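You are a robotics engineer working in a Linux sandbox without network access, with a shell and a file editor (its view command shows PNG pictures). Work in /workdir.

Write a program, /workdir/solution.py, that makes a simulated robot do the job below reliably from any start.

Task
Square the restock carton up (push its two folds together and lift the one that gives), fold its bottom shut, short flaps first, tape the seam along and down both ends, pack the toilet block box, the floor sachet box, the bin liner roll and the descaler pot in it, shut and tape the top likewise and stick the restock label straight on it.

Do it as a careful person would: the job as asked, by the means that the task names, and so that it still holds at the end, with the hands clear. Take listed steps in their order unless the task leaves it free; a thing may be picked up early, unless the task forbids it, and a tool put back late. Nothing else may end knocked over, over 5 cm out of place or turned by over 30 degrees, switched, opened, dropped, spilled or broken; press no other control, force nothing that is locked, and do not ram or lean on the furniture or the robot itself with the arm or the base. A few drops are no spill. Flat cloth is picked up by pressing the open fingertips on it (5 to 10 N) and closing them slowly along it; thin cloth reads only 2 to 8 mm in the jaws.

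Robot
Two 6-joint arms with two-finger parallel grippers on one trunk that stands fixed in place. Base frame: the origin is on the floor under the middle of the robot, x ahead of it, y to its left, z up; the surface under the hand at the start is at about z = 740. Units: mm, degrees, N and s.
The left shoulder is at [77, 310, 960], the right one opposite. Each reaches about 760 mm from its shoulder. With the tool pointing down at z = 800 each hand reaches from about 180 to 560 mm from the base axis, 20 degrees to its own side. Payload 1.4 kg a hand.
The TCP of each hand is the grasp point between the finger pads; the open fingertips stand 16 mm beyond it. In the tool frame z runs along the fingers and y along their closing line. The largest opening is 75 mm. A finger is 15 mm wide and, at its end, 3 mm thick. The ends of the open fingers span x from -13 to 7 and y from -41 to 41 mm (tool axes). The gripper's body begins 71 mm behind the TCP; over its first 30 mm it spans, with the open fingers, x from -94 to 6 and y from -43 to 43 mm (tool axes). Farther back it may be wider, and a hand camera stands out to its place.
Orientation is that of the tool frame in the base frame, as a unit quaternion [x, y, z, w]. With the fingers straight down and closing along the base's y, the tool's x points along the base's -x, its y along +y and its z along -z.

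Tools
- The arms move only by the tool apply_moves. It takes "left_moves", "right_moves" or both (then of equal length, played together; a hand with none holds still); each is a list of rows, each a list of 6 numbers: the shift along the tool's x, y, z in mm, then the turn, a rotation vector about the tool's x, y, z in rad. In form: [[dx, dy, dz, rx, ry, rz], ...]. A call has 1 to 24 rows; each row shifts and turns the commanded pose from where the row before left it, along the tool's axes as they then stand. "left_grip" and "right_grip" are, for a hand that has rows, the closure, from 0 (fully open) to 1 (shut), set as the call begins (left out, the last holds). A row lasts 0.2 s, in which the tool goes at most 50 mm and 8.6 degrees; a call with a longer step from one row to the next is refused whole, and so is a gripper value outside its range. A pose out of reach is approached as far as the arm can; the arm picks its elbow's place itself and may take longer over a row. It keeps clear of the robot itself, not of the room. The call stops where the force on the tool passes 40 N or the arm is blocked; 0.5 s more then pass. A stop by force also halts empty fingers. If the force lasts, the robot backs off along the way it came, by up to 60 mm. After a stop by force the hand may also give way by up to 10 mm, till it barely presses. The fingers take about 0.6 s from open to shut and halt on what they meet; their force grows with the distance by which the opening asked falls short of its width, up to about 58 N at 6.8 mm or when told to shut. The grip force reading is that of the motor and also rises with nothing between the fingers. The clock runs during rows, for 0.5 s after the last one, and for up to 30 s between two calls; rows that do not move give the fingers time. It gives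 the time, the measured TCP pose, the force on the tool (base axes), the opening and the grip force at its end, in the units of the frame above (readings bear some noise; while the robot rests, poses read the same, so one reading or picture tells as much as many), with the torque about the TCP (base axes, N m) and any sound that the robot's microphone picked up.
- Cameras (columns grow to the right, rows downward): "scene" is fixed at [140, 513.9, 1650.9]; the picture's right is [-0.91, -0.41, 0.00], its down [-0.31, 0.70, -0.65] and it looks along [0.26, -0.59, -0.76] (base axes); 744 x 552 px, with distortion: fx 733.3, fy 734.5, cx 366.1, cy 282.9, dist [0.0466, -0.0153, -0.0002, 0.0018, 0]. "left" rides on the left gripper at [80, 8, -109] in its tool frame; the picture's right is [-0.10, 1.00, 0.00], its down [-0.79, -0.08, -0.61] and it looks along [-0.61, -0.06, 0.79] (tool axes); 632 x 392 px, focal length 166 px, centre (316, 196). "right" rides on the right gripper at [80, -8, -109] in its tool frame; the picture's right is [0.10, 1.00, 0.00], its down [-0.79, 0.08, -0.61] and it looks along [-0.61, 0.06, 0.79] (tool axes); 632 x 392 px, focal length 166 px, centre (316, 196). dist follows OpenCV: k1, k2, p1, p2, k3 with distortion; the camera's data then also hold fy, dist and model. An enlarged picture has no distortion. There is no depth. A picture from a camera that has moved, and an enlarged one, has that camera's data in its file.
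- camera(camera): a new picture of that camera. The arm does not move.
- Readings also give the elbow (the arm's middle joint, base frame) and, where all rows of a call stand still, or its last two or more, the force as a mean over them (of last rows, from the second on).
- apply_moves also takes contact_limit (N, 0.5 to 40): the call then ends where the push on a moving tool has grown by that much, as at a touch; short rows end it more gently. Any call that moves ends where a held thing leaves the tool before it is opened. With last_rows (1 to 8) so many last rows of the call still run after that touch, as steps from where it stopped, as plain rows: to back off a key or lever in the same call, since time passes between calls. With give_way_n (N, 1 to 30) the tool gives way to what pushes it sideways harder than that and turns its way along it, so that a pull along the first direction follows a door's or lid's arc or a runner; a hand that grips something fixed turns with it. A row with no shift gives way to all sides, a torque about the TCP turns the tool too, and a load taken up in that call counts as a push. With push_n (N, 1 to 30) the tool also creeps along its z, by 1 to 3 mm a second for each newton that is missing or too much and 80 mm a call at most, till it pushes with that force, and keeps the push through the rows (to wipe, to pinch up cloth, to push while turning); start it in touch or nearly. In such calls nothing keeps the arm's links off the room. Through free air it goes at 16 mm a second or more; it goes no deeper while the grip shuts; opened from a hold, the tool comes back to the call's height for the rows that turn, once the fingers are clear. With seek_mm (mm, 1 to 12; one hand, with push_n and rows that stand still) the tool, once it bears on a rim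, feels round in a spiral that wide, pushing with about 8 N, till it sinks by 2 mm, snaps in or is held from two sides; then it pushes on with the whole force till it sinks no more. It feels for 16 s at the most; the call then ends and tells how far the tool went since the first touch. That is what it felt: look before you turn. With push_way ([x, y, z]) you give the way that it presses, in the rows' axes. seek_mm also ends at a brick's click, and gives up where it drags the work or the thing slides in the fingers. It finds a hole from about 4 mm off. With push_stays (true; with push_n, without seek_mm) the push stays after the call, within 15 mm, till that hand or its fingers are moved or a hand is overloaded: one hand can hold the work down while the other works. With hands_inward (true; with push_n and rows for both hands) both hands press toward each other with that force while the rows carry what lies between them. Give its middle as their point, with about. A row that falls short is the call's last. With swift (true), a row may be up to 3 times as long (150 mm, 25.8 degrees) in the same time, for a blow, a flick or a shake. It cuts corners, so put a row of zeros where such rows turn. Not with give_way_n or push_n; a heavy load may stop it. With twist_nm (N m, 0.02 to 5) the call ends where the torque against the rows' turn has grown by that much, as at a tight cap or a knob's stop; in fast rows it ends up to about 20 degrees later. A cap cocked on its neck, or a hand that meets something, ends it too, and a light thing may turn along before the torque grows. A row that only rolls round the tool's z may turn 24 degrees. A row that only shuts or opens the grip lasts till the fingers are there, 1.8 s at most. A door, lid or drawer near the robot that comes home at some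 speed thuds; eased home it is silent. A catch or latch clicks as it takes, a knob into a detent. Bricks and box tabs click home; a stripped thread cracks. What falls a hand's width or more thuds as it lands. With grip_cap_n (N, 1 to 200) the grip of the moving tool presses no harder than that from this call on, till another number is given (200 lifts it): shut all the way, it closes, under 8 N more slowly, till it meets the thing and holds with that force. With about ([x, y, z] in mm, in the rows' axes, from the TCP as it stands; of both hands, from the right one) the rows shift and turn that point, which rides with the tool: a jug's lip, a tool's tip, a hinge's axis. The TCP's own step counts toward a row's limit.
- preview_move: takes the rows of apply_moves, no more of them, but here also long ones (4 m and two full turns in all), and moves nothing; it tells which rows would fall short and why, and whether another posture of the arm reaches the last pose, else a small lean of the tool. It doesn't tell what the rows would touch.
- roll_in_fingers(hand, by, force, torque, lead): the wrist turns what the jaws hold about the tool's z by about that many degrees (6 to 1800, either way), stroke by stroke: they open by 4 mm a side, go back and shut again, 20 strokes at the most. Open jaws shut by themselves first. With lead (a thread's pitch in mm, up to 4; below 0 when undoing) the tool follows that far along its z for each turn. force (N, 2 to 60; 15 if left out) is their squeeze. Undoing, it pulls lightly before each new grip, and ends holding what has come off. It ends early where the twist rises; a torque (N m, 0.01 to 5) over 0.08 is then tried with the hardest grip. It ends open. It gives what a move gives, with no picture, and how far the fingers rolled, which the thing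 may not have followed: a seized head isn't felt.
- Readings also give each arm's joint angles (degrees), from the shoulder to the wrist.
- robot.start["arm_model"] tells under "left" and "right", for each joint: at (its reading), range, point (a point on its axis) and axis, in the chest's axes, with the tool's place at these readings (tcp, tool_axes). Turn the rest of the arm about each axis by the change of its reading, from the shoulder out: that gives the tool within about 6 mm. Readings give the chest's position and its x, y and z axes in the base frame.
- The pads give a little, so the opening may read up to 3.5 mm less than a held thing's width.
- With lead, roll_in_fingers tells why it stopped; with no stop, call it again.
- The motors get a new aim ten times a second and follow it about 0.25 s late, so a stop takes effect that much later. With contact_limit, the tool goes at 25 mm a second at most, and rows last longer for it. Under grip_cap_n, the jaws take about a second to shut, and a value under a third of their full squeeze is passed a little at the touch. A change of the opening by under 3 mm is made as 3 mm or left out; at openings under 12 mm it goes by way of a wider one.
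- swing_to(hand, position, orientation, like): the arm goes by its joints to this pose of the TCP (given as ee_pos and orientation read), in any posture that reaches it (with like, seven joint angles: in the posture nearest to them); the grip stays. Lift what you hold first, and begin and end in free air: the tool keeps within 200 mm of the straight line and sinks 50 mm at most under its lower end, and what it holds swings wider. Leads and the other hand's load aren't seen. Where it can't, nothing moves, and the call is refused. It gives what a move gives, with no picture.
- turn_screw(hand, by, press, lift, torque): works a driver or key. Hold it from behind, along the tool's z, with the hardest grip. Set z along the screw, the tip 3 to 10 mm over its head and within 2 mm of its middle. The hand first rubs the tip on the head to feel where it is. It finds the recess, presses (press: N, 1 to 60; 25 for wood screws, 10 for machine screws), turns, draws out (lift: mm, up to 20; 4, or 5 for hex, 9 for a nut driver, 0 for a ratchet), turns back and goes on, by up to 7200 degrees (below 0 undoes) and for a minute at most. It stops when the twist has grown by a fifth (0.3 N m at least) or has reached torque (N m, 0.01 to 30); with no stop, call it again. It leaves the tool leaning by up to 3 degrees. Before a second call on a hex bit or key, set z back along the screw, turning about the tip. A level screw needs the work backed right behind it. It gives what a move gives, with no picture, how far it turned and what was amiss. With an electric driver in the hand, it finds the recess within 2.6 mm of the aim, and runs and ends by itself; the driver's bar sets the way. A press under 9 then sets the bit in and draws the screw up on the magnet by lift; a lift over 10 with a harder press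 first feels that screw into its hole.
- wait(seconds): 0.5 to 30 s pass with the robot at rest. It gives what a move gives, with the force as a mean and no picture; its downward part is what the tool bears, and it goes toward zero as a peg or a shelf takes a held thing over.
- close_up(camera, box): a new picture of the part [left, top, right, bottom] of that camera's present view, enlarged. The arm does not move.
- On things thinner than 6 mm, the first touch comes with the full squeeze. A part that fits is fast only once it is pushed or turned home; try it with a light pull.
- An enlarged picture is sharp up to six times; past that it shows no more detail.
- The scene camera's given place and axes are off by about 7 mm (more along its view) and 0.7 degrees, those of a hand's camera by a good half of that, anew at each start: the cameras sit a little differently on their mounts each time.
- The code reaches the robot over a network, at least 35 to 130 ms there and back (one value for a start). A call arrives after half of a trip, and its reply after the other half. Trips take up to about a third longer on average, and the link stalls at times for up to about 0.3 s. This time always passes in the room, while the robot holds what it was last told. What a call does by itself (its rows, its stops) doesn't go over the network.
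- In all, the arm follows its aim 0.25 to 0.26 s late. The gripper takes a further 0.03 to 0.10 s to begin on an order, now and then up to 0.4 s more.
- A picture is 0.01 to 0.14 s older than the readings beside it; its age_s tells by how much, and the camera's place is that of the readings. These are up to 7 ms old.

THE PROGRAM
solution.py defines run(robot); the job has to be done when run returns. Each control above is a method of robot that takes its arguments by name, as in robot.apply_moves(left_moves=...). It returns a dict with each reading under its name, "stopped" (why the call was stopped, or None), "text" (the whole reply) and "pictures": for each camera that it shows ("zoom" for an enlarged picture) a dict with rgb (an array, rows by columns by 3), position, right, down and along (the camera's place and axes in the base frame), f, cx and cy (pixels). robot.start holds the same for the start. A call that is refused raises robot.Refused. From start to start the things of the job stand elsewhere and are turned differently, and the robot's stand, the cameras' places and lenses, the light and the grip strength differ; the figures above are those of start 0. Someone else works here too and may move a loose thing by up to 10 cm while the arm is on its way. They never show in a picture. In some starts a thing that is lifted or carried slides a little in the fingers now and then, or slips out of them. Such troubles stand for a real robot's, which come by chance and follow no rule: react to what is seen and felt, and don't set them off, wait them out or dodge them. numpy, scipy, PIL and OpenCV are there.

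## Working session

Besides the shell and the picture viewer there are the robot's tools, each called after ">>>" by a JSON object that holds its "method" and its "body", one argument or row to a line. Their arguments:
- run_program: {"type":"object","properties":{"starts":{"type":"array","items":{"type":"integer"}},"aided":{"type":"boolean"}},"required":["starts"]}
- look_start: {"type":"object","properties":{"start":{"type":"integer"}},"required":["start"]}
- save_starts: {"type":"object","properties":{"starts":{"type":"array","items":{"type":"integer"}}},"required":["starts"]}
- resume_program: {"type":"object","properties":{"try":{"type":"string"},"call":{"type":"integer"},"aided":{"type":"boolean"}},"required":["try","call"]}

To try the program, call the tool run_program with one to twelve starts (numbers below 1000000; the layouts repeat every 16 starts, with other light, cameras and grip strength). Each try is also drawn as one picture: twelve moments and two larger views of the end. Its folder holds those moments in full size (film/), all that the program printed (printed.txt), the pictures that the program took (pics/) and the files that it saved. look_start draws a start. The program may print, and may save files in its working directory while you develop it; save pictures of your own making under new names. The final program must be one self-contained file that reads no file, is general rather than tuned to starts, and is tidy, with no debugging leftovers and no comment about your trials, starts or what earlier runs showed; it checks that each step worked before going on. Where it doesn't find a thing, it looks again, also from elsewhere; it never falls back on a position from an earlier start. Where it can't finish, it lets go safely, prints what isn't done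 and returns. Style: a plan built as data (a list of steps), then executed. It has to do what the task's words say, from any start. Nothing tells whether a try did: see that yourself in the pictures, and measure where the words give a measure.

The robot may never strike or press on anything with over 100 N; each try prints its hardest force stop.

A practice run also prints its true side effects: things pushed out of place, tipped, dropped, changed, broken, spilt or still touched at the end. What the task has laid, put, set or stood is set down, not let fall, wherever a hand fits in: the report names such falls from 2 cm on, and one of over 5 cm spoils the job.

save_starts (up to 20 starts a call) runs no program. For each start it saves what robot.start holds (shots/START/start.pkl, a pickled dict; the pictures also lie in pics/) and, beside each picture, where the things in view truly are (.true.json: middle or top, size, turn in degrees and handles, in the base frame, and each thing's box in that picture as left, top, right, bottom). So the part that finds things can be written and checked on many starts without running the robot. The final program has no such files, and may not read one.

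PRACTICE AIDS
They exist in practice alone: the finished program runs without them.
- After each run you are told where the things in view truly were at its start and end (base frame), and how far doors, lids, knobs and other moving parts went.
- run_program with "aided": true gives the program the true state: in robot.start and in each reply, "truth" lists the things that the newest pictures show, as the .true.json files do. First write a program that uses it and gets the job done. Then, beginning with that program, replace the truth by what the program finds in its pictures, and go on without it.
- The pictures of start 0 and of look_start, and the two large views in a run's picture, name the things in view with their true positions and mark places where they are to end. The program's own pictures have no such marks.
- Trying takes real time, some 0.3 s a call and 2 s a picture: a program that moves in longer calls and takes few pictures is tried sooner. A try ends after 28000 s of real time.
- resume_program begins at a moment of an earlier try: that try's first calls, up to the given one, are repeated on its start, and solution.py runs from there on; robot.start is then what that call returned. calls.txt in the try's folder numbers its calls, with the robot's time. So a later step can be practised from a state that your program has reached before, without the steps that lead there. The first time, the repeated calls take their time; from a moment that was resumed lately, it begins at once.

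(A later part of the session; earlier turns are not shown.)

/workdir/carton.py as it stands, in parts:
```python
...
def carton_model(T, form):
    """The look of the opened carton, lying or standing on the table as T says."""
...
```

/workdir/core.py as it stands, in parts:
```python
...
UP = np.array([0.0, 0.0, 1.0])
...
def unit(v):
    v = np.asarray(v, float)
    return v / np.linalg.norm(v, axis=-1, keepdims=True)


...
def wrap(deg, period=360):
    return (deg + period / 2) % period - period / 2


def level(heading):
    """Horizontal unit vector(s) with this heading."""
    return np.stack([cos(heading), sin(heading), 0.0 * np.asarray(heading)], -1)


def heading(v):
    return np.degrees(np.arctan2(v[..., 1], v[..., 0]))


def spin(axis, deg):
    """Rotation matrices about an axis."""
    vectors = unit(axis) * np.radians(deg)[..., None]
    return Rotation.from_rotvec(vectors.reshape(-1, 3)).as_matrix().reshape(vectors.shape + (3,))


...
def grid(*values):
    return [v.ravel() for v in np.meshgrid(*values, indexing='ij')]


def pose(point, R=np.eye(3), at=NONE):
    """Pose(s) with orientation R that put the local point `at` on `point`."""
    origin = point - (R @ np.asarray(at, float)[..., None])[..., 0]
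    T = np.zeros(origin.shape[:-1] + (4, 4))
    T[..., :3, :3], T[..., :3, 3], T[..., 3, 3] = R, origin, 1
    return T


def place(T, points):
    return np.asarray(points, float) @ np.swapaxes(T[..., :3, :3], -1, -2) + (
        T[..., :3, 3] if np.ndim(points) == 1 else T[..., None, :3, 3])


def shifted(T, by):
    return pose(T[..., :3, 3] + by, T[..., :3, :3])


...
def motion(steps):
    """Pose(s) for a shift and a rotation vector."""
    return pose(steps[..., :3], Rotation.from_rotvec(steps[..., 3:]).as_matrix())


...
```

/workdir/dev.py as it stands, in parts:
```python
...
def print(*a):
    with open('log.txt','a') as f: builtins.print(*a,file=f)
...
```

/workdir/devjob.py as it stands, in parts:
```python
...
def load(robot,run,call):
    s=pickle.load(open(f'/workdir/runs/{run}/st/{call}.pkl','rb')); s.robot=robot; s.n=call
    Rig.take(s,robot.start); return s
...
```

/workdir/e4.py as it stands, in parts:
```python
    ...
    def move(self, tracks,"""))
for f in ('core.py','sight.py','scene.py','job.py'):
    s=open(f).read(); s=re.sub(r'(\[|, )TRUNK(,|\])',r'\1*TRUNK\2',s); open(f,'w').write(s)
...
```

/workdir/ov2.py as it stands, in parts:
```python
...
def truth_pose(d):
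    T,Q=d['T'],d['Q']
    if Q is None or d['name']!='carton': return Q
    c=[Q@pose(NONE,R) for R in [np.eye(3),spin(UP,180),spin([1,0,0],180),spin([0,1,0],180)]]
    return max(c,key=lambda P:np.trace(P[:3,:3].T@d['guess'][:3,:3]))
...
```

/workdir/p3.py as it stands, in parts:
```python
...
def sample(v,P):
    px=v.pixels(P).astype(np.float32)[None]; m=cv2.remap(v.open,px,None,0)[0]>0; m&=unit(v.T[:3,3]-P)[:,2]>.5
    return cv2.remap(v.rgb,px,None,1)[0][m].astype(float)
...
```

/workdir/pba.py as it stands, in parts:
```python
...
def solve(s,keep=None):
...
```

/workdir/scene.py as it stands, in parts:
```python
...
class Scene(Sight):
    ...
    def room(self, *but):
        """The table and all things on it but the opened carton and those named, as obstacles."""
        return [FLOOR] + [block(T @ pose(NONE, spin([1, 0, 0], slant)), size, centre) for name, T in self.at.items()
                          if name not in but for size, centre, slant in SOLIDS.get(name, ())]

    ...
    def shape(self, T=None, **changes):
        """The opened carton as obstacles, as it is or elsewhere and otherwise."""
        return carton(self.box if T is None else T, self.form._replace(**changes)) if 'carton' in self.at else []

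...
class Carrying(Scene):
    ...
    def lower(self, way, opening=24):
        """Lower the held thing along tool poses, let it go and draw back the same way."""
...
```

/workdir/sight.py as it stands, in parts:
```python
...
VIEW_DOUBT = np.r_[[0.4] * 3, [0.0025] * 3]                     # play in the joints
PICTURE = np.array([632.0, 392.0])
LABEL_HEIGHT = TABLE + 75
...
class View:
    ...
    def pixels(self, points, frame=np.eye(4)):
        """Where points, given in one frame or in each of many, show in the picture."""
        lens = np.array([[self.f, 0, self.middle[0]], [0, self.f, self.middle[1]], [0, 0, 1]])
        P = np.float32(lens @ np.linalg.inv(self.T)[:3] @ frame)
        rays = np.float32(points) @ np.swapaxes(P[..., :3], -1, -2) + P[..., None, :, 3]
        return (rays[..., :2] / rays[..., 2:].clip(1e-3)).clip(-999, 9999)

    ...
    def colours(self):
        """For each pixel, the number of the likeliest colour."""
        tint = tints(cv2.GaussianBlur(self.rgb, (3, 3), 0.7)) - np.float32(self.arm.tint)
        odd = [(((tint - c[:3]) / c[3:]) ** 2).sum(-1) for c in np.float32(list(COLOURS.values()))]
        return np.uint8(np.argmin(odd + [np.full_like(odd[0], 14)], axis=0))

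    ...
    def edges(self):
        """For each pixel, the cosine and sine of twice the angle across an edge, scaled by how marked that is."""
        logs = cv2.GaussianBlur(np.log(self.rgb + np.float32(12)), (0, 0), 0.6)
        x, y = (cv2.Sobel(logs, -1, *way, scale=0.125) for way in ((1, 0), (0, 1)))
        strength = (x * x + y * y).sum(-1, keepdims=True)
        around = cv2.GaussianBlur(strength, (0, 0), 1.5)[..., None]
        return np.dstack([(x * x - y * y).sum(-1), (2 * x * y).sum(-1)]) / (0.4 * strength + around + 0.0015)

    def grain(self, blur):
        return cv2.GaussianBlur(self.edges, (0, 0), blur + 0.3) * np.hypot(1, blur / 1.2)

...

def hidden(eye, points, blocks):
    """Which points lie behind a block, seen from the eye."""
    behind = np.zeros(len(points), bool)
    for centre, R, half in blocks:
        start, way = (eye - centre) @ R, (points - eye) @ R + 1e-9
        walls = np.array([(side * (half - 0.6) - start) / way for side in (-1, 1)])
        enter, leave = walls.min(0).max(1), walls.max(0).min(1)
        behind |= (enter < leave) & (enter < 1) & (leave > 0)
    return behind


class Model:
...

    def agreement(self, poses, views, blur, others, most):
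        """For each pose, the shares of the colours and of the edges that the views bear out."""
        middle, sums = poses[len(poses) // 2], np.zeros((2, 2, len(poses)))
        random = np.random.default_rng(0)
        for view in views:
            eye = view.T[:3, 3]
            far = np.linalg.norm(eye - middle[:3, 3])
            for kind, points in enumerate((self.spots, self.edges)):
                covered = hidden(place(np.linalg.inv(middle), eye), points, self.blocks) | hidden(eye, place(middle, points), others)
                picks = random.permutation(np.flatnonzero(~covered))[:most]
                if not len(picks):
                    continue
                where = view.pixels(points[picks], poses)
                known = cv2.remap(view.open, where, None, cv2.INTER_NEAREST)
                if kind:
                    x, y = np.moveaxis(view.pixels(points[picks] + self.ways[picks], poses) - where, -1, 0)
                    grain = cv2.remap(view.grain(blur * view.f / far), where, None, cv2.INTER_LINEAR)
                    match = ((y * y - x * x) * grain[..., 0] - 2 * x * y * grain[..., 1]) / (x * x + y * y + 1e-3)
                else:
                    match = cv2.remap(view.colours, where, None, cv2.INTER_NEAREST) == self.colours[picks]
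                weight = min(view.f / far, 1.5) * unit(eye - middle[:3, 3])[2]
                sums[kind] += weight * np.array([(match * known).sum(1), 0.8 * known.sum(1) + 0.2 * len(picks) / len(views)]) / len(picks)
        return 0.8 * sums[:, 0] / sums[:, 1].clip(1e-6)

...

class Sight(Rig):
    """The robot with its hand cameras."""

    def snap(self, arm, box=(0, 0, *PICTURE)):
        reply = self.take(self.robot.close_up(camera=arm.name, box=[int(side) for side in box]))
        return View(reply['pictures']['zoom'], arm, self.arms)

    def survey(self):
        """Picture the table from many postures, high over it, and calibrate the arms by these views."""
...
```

View /workdir/v/a.png

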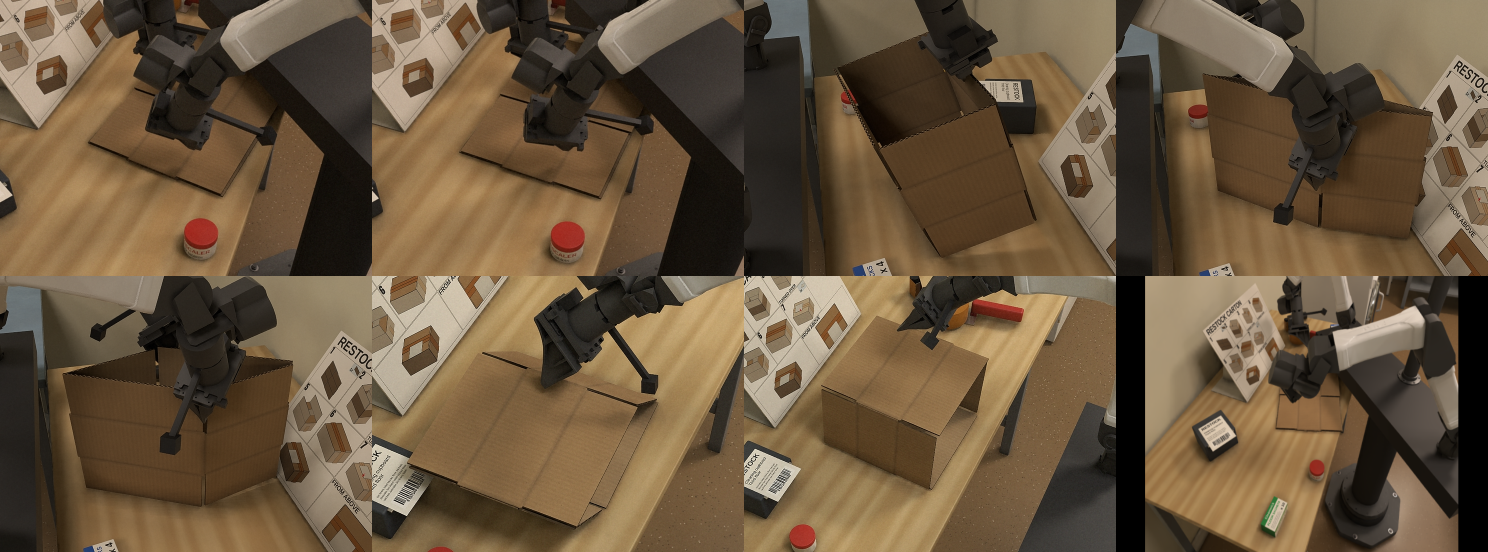

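```bash
cd /workdir; C=3 S=.75 python3 ov2.py 14:16 9:7 9:8 1:26 9:23 0:12; grep -h -A1 "^short in" runs/061_start{0,1,2,9}/log.txt | sed 's/\[ */[/g; s/\. /  /g; s/\.\]/]/g; s/  */ /g' | grep -v "^--" | cut -c1-150
```

```text
short in #163 t284 | l [427 -60 878] err [-3 9 -13] F[5 -9 4] w0 | r [448 -204 882] err [-3 -7 -8] F[0 2 4] w0
 [440 -132 876] hd 97 z [-0 0 -100] bB-2 bT1 bW92 fB-2 fT1 lB140 lT0 lW88 rB137
short in #168 t331 | l [464 -62 887] err [1 7 -4] F[5 -4 5] w0 | r [473 -206 881] err [-4 -10 -10] F[0 2 4] w0
 [469 -135 876] hd 97 z [-0 0 -100] bB-2 bW92 fB-2 lB140 lT0 lW88 rB137 rT0 rW88
short in #80 t156 | l [403 -56 880] err [-2 7 -11] F[-2 -1 4] w0 | r [424 -198 882] err [-4 -9 -8] F[-0 2 4] w0
 [416 -127 876] hd 97 z [0 0 -100] bB-2 bW92 fB-2 lB139 lT0 lW88 rB137 rT0 rW88
short in #152 t275 | l [460 -64 883] err [0 7 -8] F[8 -8 4] w0 | r [471 -206 882] err [-3 -8 -9] F[-1 3 4] w0
 [468 -137 876] hd 97 z [0 0 -100] bB-2 bW92 fB-2 lB141 lT0 lW88 rB134 rT0 rW88
```

View /workdir/v/a.png

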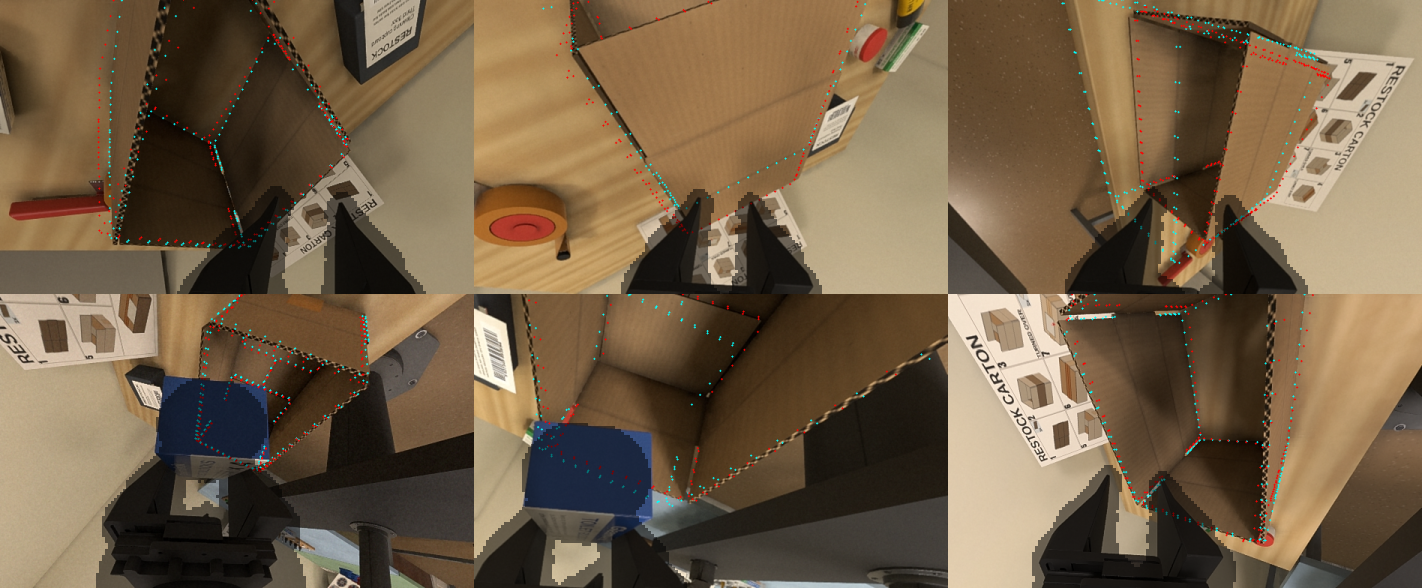

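```bash
cd /workdir
cp sight.py sight_v1.py; python3 - <<'EOF'
s=open('sight.py').read()
a=s.index("    def agreement(self, poses"); b=s.index("class Sight(Rig):")
s=s[:a]+'''    def in_sight(self, points, view, T, others):
        eye = view.T[:3, 3]
        return np.flatnonzero(~hidden(place(np.linalg.inv(T), eye), points, self.blocks) & ~hidden(eye, place(T, points), others))

    def agreement(self, poses, views, blur, others, most):
        """For each pose, the shares of the colours and of the edges that the views bear out. Each view may have its own poses."""
        sums, random = np.zeros((2, 2, poses.shape[-3])), np.random.default_rng(0)
        for view, own in zip(views, np.broadcast_to(poses, (len(views), *poses.shape[-3:]))):
            middle = own[len(own) // 2]
            ray = view.T[:3, 3] - middle[:3, 3]
            scale = view.f / np.linalg.norm(ray)
            for kind, points in enumerate((self.spots, self.edges)):
                picks = random.permutation(self.in_sight(points, view, middle, others))[:most]
                if not len(picks):
                    continue
                where = view.pixels(points[picks], own)
                known = sample(view.open, where)
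                if kind:
                    match = alignment(sample(view.grain(blur * scale), where), view.pixels(points[picks] + self.ways[picks], own) - where)
                else:
                    match = sample(view.colours, where) == self.colours[picks]
                counts = np.array([(match * known).sum(1), 0.8 * known.sum(1) + 0.2 * len(picks) / len(views)])
                sums[kind] += min(scale, 1.5) * unit(ray)[2] * counts / len(picks)
        return 0.8 * sums[:, 0] / sums[:, 1].clip(1e-6)

    def moved(self, T, x, y, turn):
        """Poses off T in the table's plane; the turn is counted in mm at the rim."""
        return pose(T[:3, 3] + np.c_[x, y, 0 * x], spin(UP, np.degrees(turn / self.radius)) @ T[:3, :3])

    def polish(self, views, T, others):
        """Draw the lines onto the nearest edges, allowing each camera to be a little off. Returns the pose and its shares."""
        x, trials = np.zeros(3 + 6 * len(views)), np.r_[np.zeros((1, 9)), np.eye(9) * 0.2]
        doubt, across = np.r_[[20.0] * 3, np.ones(6 * len(views))], np.linspace(-2.5, 2.5, 31)[:, None]
        picks = [self.in_sight(self.edges, view, T, others) for view in views]
        for mm in np.geomspace(POL[0], POL[1], 14):
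            normal, pull, seen = np.diag(doubt ** -2), -x / doubt ** 2, []
            for k, view in enumerate(views):
                own = np.r_[0:3, 3 + 6 * k:9 + 6 * k]
                near, points = x[own] + trials, self.edges[picks[k]]
                poses = view.T @ motion(near[:, 3:] * SLACK) @ np.linalg.inv(view.T) @ self.moved(T, *near[:, :3].T)
                seen.append(poses[:1])
                if not len(points):
                    continue
                where = view.pixels(points, poses)
                ways = unit(view.pixels(points + self.ways[picks[k]], poses[0]) - where[0] + 1e-4)
                side = ways[:, ::-1] * [1, -1] * (0.8 + mm * view.f / np.linalg.norm(place(T, points) - view.T[:3, 3], axis=1))[:, None]
                probes = np.float32(where[0] + across[..., None] * side)
                votes = alignment(sample(view.edges, probes), ways).clip(0) ** 2 * sample(view.open, probes) * np.exp(-across ** 2 / 2)
                weights = POL[2] * votes.sum(0) / (votes.sum(0) + POL[3])
                slopes = ((where[1:] - where[0]) * side).sum(-1) / (side ** 2).sum(-1) / 0.2
                normal[np.ix_(own, own)] += slopes * weights @ slopes.T
                pull[own] += slopes * weights @ ((votes * across).sum(0) / (votes.sum(0) + 1e-6))
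            x += np.linalg.solve(normal, pull)
        return self.moved(T, *x[:3, None])[0], self.agreement(np.array(seen), views, POL[4], others, 400)[:, 0]

    def fit(self, views, guess, reach, swing, others=()):
        """The pose within `reach` mm and `swing` degrees of the guess that best fits the views, its shares and its merit."""
        def search(T, mm, counts, most):
            poses = self.moved(T, *grid(*[np.arange(-n, n + 1) * mm for n in counts]))
            parts = [poses[k::len(poses) // 8000 + 1] for k in range(len(poses) // 8000 + 1)]
            poses, shares = np.concatenate(parts), np.concatenate([self.agreement(part, views, 0.55 * mm, others, most).T for part in parts])
            ranks = np.argsort(-merit(poses, shares))[:4000]
            return poses[ranks], shares[ranks]

        def merit(poses, shares):
            return shares @ [POL[5], 1] - 0.02 * (((poses[..., :2, 3] - guess[:2, 3]) / reach) ** 2).sum(-1)

        first = np.clip(self.radius / 5, 8, 16)
        counts = np.ceil(np.r_[np.broadcast_to(reach, 2), np.radians(swing) * self.radius] / first)
        poses, found = search(guess, first, counts, 24 if counts[:2].prod() > 100 else 80)[0], []
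        while len(poses) and len(found) < 7:
            near, shares = poses, None
            poses = poses[np.abs(place(poses, self.edges[::9]) - place(poses[0], self.edges[::9])).max((1, 2)) > 1.6 * first]
            for mm in np.geomspace(first / 2, 0.4 if len(views) > 8 else 2, 5 if len(views) > 8 else 3):
                near, shares = search(near[0], mm, (2, 2, 2 if swing else 0), 300)
            found.append((near[0], shares[0]) if len(views) > 8 else self.polish(views, near[0], others))
        return max([(T, shares, merit(T, shares)) for T, shares in found], key=lambda fit: fit[2])


'''+s[b:]
s=s.replace('''def hidden(eye,''','''def sample(layer, where):
    return cv2.remap(layer, where, None, cv2.INTER_NEAREST if layer.dtype == np.uint8 else cv2.INTER_LINEAR)


def alignment(edges, ways):
    """How well the edges found in a picture run along these directions."""
    x, y = np.moveaxis(ways, -1, 0)
    return ((y * y - x * x) * edges[..., 0] - 2 * x * y * edges[..., 1]) / (x * x + y * y + 1e-3)


def hidden(eye,''')
s=s.replace("PICTURE = np.array","SLACK = np.r_[[2.0] * 3, [0.007] * 3]                           # how far a camera may be off after calibration\nPOL=[4,.8,.3,.5,.6,1]\nPICTURE = np.array")
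open('sight.py','w').write(s)
EOF
cat > q1.py <<'EOF'
from ov2 import *
import glob,sight,time
from multiprocessing import Pool
def others(d):
    j=Job.__new__(Job); j.at=dict(d['at']); j.form=d['form']; n=d['name']
    return j.room(n)[1:]+(j.shape() if n!='carton' else [])
def kind(d):
    if d['name']!='carton': return d['name'][:6]
    f=d['form']; return 'c'+('side' if d['guess'][2,2]<.5 else 'up')+('T' if f.corner<90 else '')+(f'{f.upper[0]:.0f}-{f.upper[2]:.0f}' if f.upper[0] else '')+'o'*(f.lower[0]>0)
def good(f):
    d=pickle.load(open(f,'rb')); Q=truth_pose(d)
    if Q is None or abs(Q[2,3]-d['guess'][2,3])>6 or np.trace(Q[:3,:3].T@d['guess'][:3,:3])<2.85 and d['name']=='carton' or np.linalg.norm((Q-d['guess'])[:3,3])>40: return None
    s,n=f.split('_start')[1].split('/see/')
    if s=='14' and int(n[:-4])>16: return None
    return d,Q
def one(f):
    r=good(f)
    if not r: return
    d,Q=r; o=others(d); n=d['name']; out=[]
    forms=[d['form']._replace(corner=c) for c in (76,81,86)] if n=='carton' and d['form'].corner<90 else [d['form']]
    G=pose([*Q[:2,3],d['guess'][2,3]],spin(UP,wrap(heading(Q[:3,0])-heading(d['guess'][:3,0]),180)*('pot' not in n))@d['guess'][:3,:3])
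    a=hash(int(f.split('/')[-1][:-4]))*97.
    for G_ in (shifted(G,6*level(a)),shifted(G,55*level(a))):
        T,sh,m=max([(carton_model(G_,F) if n=='carton' else MODELS[n]).fit(d['views'],G_,14,6*('pot' not in n),o) for F in forms],key=lambda x:x[2])
        out+=[np.linalg.norm((T-Q)[:2,3]),abs(wrap(heading(T[:3,0])-heading(Q[:3,0]),180))*('pot' not in n),*sh*100]
    return kind(d),f,np.r_[out,np.linalg.norm((d['T']-Q)[:2,3]),abs(wrap(heading(d['T'][:3,0])-heading(Q[:3,0]),180))*('pot' not in n)]
if __name__=='__main__':
    if len(sys.argv)>2: sight.POL[:]=eval(sys.argv[2])
    t=time.time(); R=[r for r in Pool(2).map(one,sorted(glob.glob(f'runs/{sys.argv[1]}_start*/see/*.pkl')),4) if r]
    pickle.dump(R,open('v/q1.pkl','wb'))
    for k in sorted({r[0] for r in R}):
        A=np.array([r[2] for r in R if r[0]==k]); W=A[A[:,4]>20]
        print(f'{k:10} n{len(A):3} mm {A[:,0].mean():.1f}/{A[:,0].max():.0f} (old {A[:,8].mean():.1f}/{A[:,8].max():.0f}) deg {A[:,1].mean():.1f}/{A[:,1].max():.0f} (old {A[:,9].mean():.1f}) col {A[:,2].min():.0f}-{np.median(A[:,2]):.0f} edge {A[:,3].min():.0f}-{np.median(A[:,3]):.0f}',*([f'| wrong col {np.median(W[:,6]):.0f}-{W[:,6].max():.0f} edge {np.median(W[:,7]):.0f}-{W[:,7].max():.0f}'] if len(W) else []))
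    A=np.array([r[2] for r in R]); print('mean',A[:,[0,1,8,9]].mean(0)*10,round(time.time()-t),'s')
EOF
OMP_NUM_THREADS=1 python3 q1.py 061
```

```text
bin li     n  6 mm 7.1/9 (old 14.4/20) deg 0.4/1 (old 0.6) col 65-68 edge 46-51 | wrong col 51-73 edge 41-41
csideT     n 26 mm 3.1/7 (old 10.2/81) deg 0.9/3 (old 1.5) col 54-65 edge 25-33 | wrong col 60-74 edge 12-28
csideo     n  9 mm 4.0/7 (old 6.3/13) deg 0.6/2 (old 0.9) col 44-61 edge 21-30 | wrong col 53-58 edge 16-23
cup65-0    n  4 mm 6.7/9 (old 7.6/9) deg 0.6/1 (old 1.0) col 68-70 edge 29-31 | wrong col 70-75 edge 20-20
cup88-55   n  4 mm 5.2/6 (old 3.7/4) deg 0.7/1 (old 0.9) col 69-75 edge 30-38 | wrong col 72-73 edge 14-16
cup90-90   n 12 mm 3.8/7 (old 4.3/7) deg 0.8/1 (old 1.3) col 61-77 edge 23-37 | wrong col 64-76 edge 17-20
cupT       n  5 mm 2.9/5 (old 5.2/7) deg 3.2/5 (old 2.5) col 44-49 edge 34-36 | wrong col 51-59 edge 10-18
cupo       n 25 mm 3.6/7 (old 5.0/26) deg 0.7/2 (old 2.2) col 0-59 edge 17-26 | wrong col 51-71 edge 8-19
descal     n  3 mm 3.6/7 (old 4.8/9) deg 0.0/0 (old 0.0) col 80-80 edge 64-67 | wrong col 40-40 edge 7-7
flat c     n 54 mm 4.3/12 (old 7.6/16) deg 0.6/4 (old 1.3) col 50-67 edge 27-40 | wrong col 59-74 edge 18-31
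floor      n  6 mm 4.5/7 (old 5.1/8) deg 0.4/1 (old 0.5) col 72-74 edge 57-62 | wrong col 32-74 edge 22-31
tape g     n  8 mm 3.3/5 (old 5.4/20) deg 0.4/1 (old 0.4) col 61-74 edge 35-43
toilet     n 17 mm 2.5/6 (old 3.1/8) deg 0.4/1 (old 0.4) col 70-74 edge 54-63 | wrong col 18-67 edge 24-47
mean [39.   7.  67.3 12.4] 72 s
```

```bash
cd /workdir && ls && wc -l core.py sight.py carton.py scene.py job.py devjob.py solution.py
```

```text
__pycache__
align.py
all.sh
ba.py
c1.py
c2.py
c3.py
c4.py
carton.py
carve.py
chk.py
core.py
core_v1.py
d1.py
d10.py
d11.py
d12.py
d13.py
d14.py
d2.py
d3.py
d4.py
d5.py
d6.py
d7.py
d8.py
d9.py
dev.py
devjob.py
dry.py
dry0.py
e1.py
e2.py
e3.py
e4.py
ed.py
fit1.py
fit2.py
g1.py
g2.py
g3.py
g4.py
g5.py
g6.py
g7.py
g8.py
g9.py
g_a.txt
g_b.txt
gall.sh
geo.py
ghost.py
job.py
job_old.py
job_v1.py
kin.py
last.sh
lay.py
m1.py
m2.py
ov.py
ov2.py
p1.py
p2.py
p3.py
p4.py
p5.py
p6.py
p7.py
pba.py
pic.py
pics
q1.py
runs
scene.py
scene_v1.py
sfm.py
shots
sight.py
sight_v1.py
solution.py
start0
sv
t1.py
v
vis.py
   411 core.py
   386 sight.py
   161 carton.py
   445 scene.py
   652 job.py
   111 devjob.py
     6 solution.py
  2172 total
```

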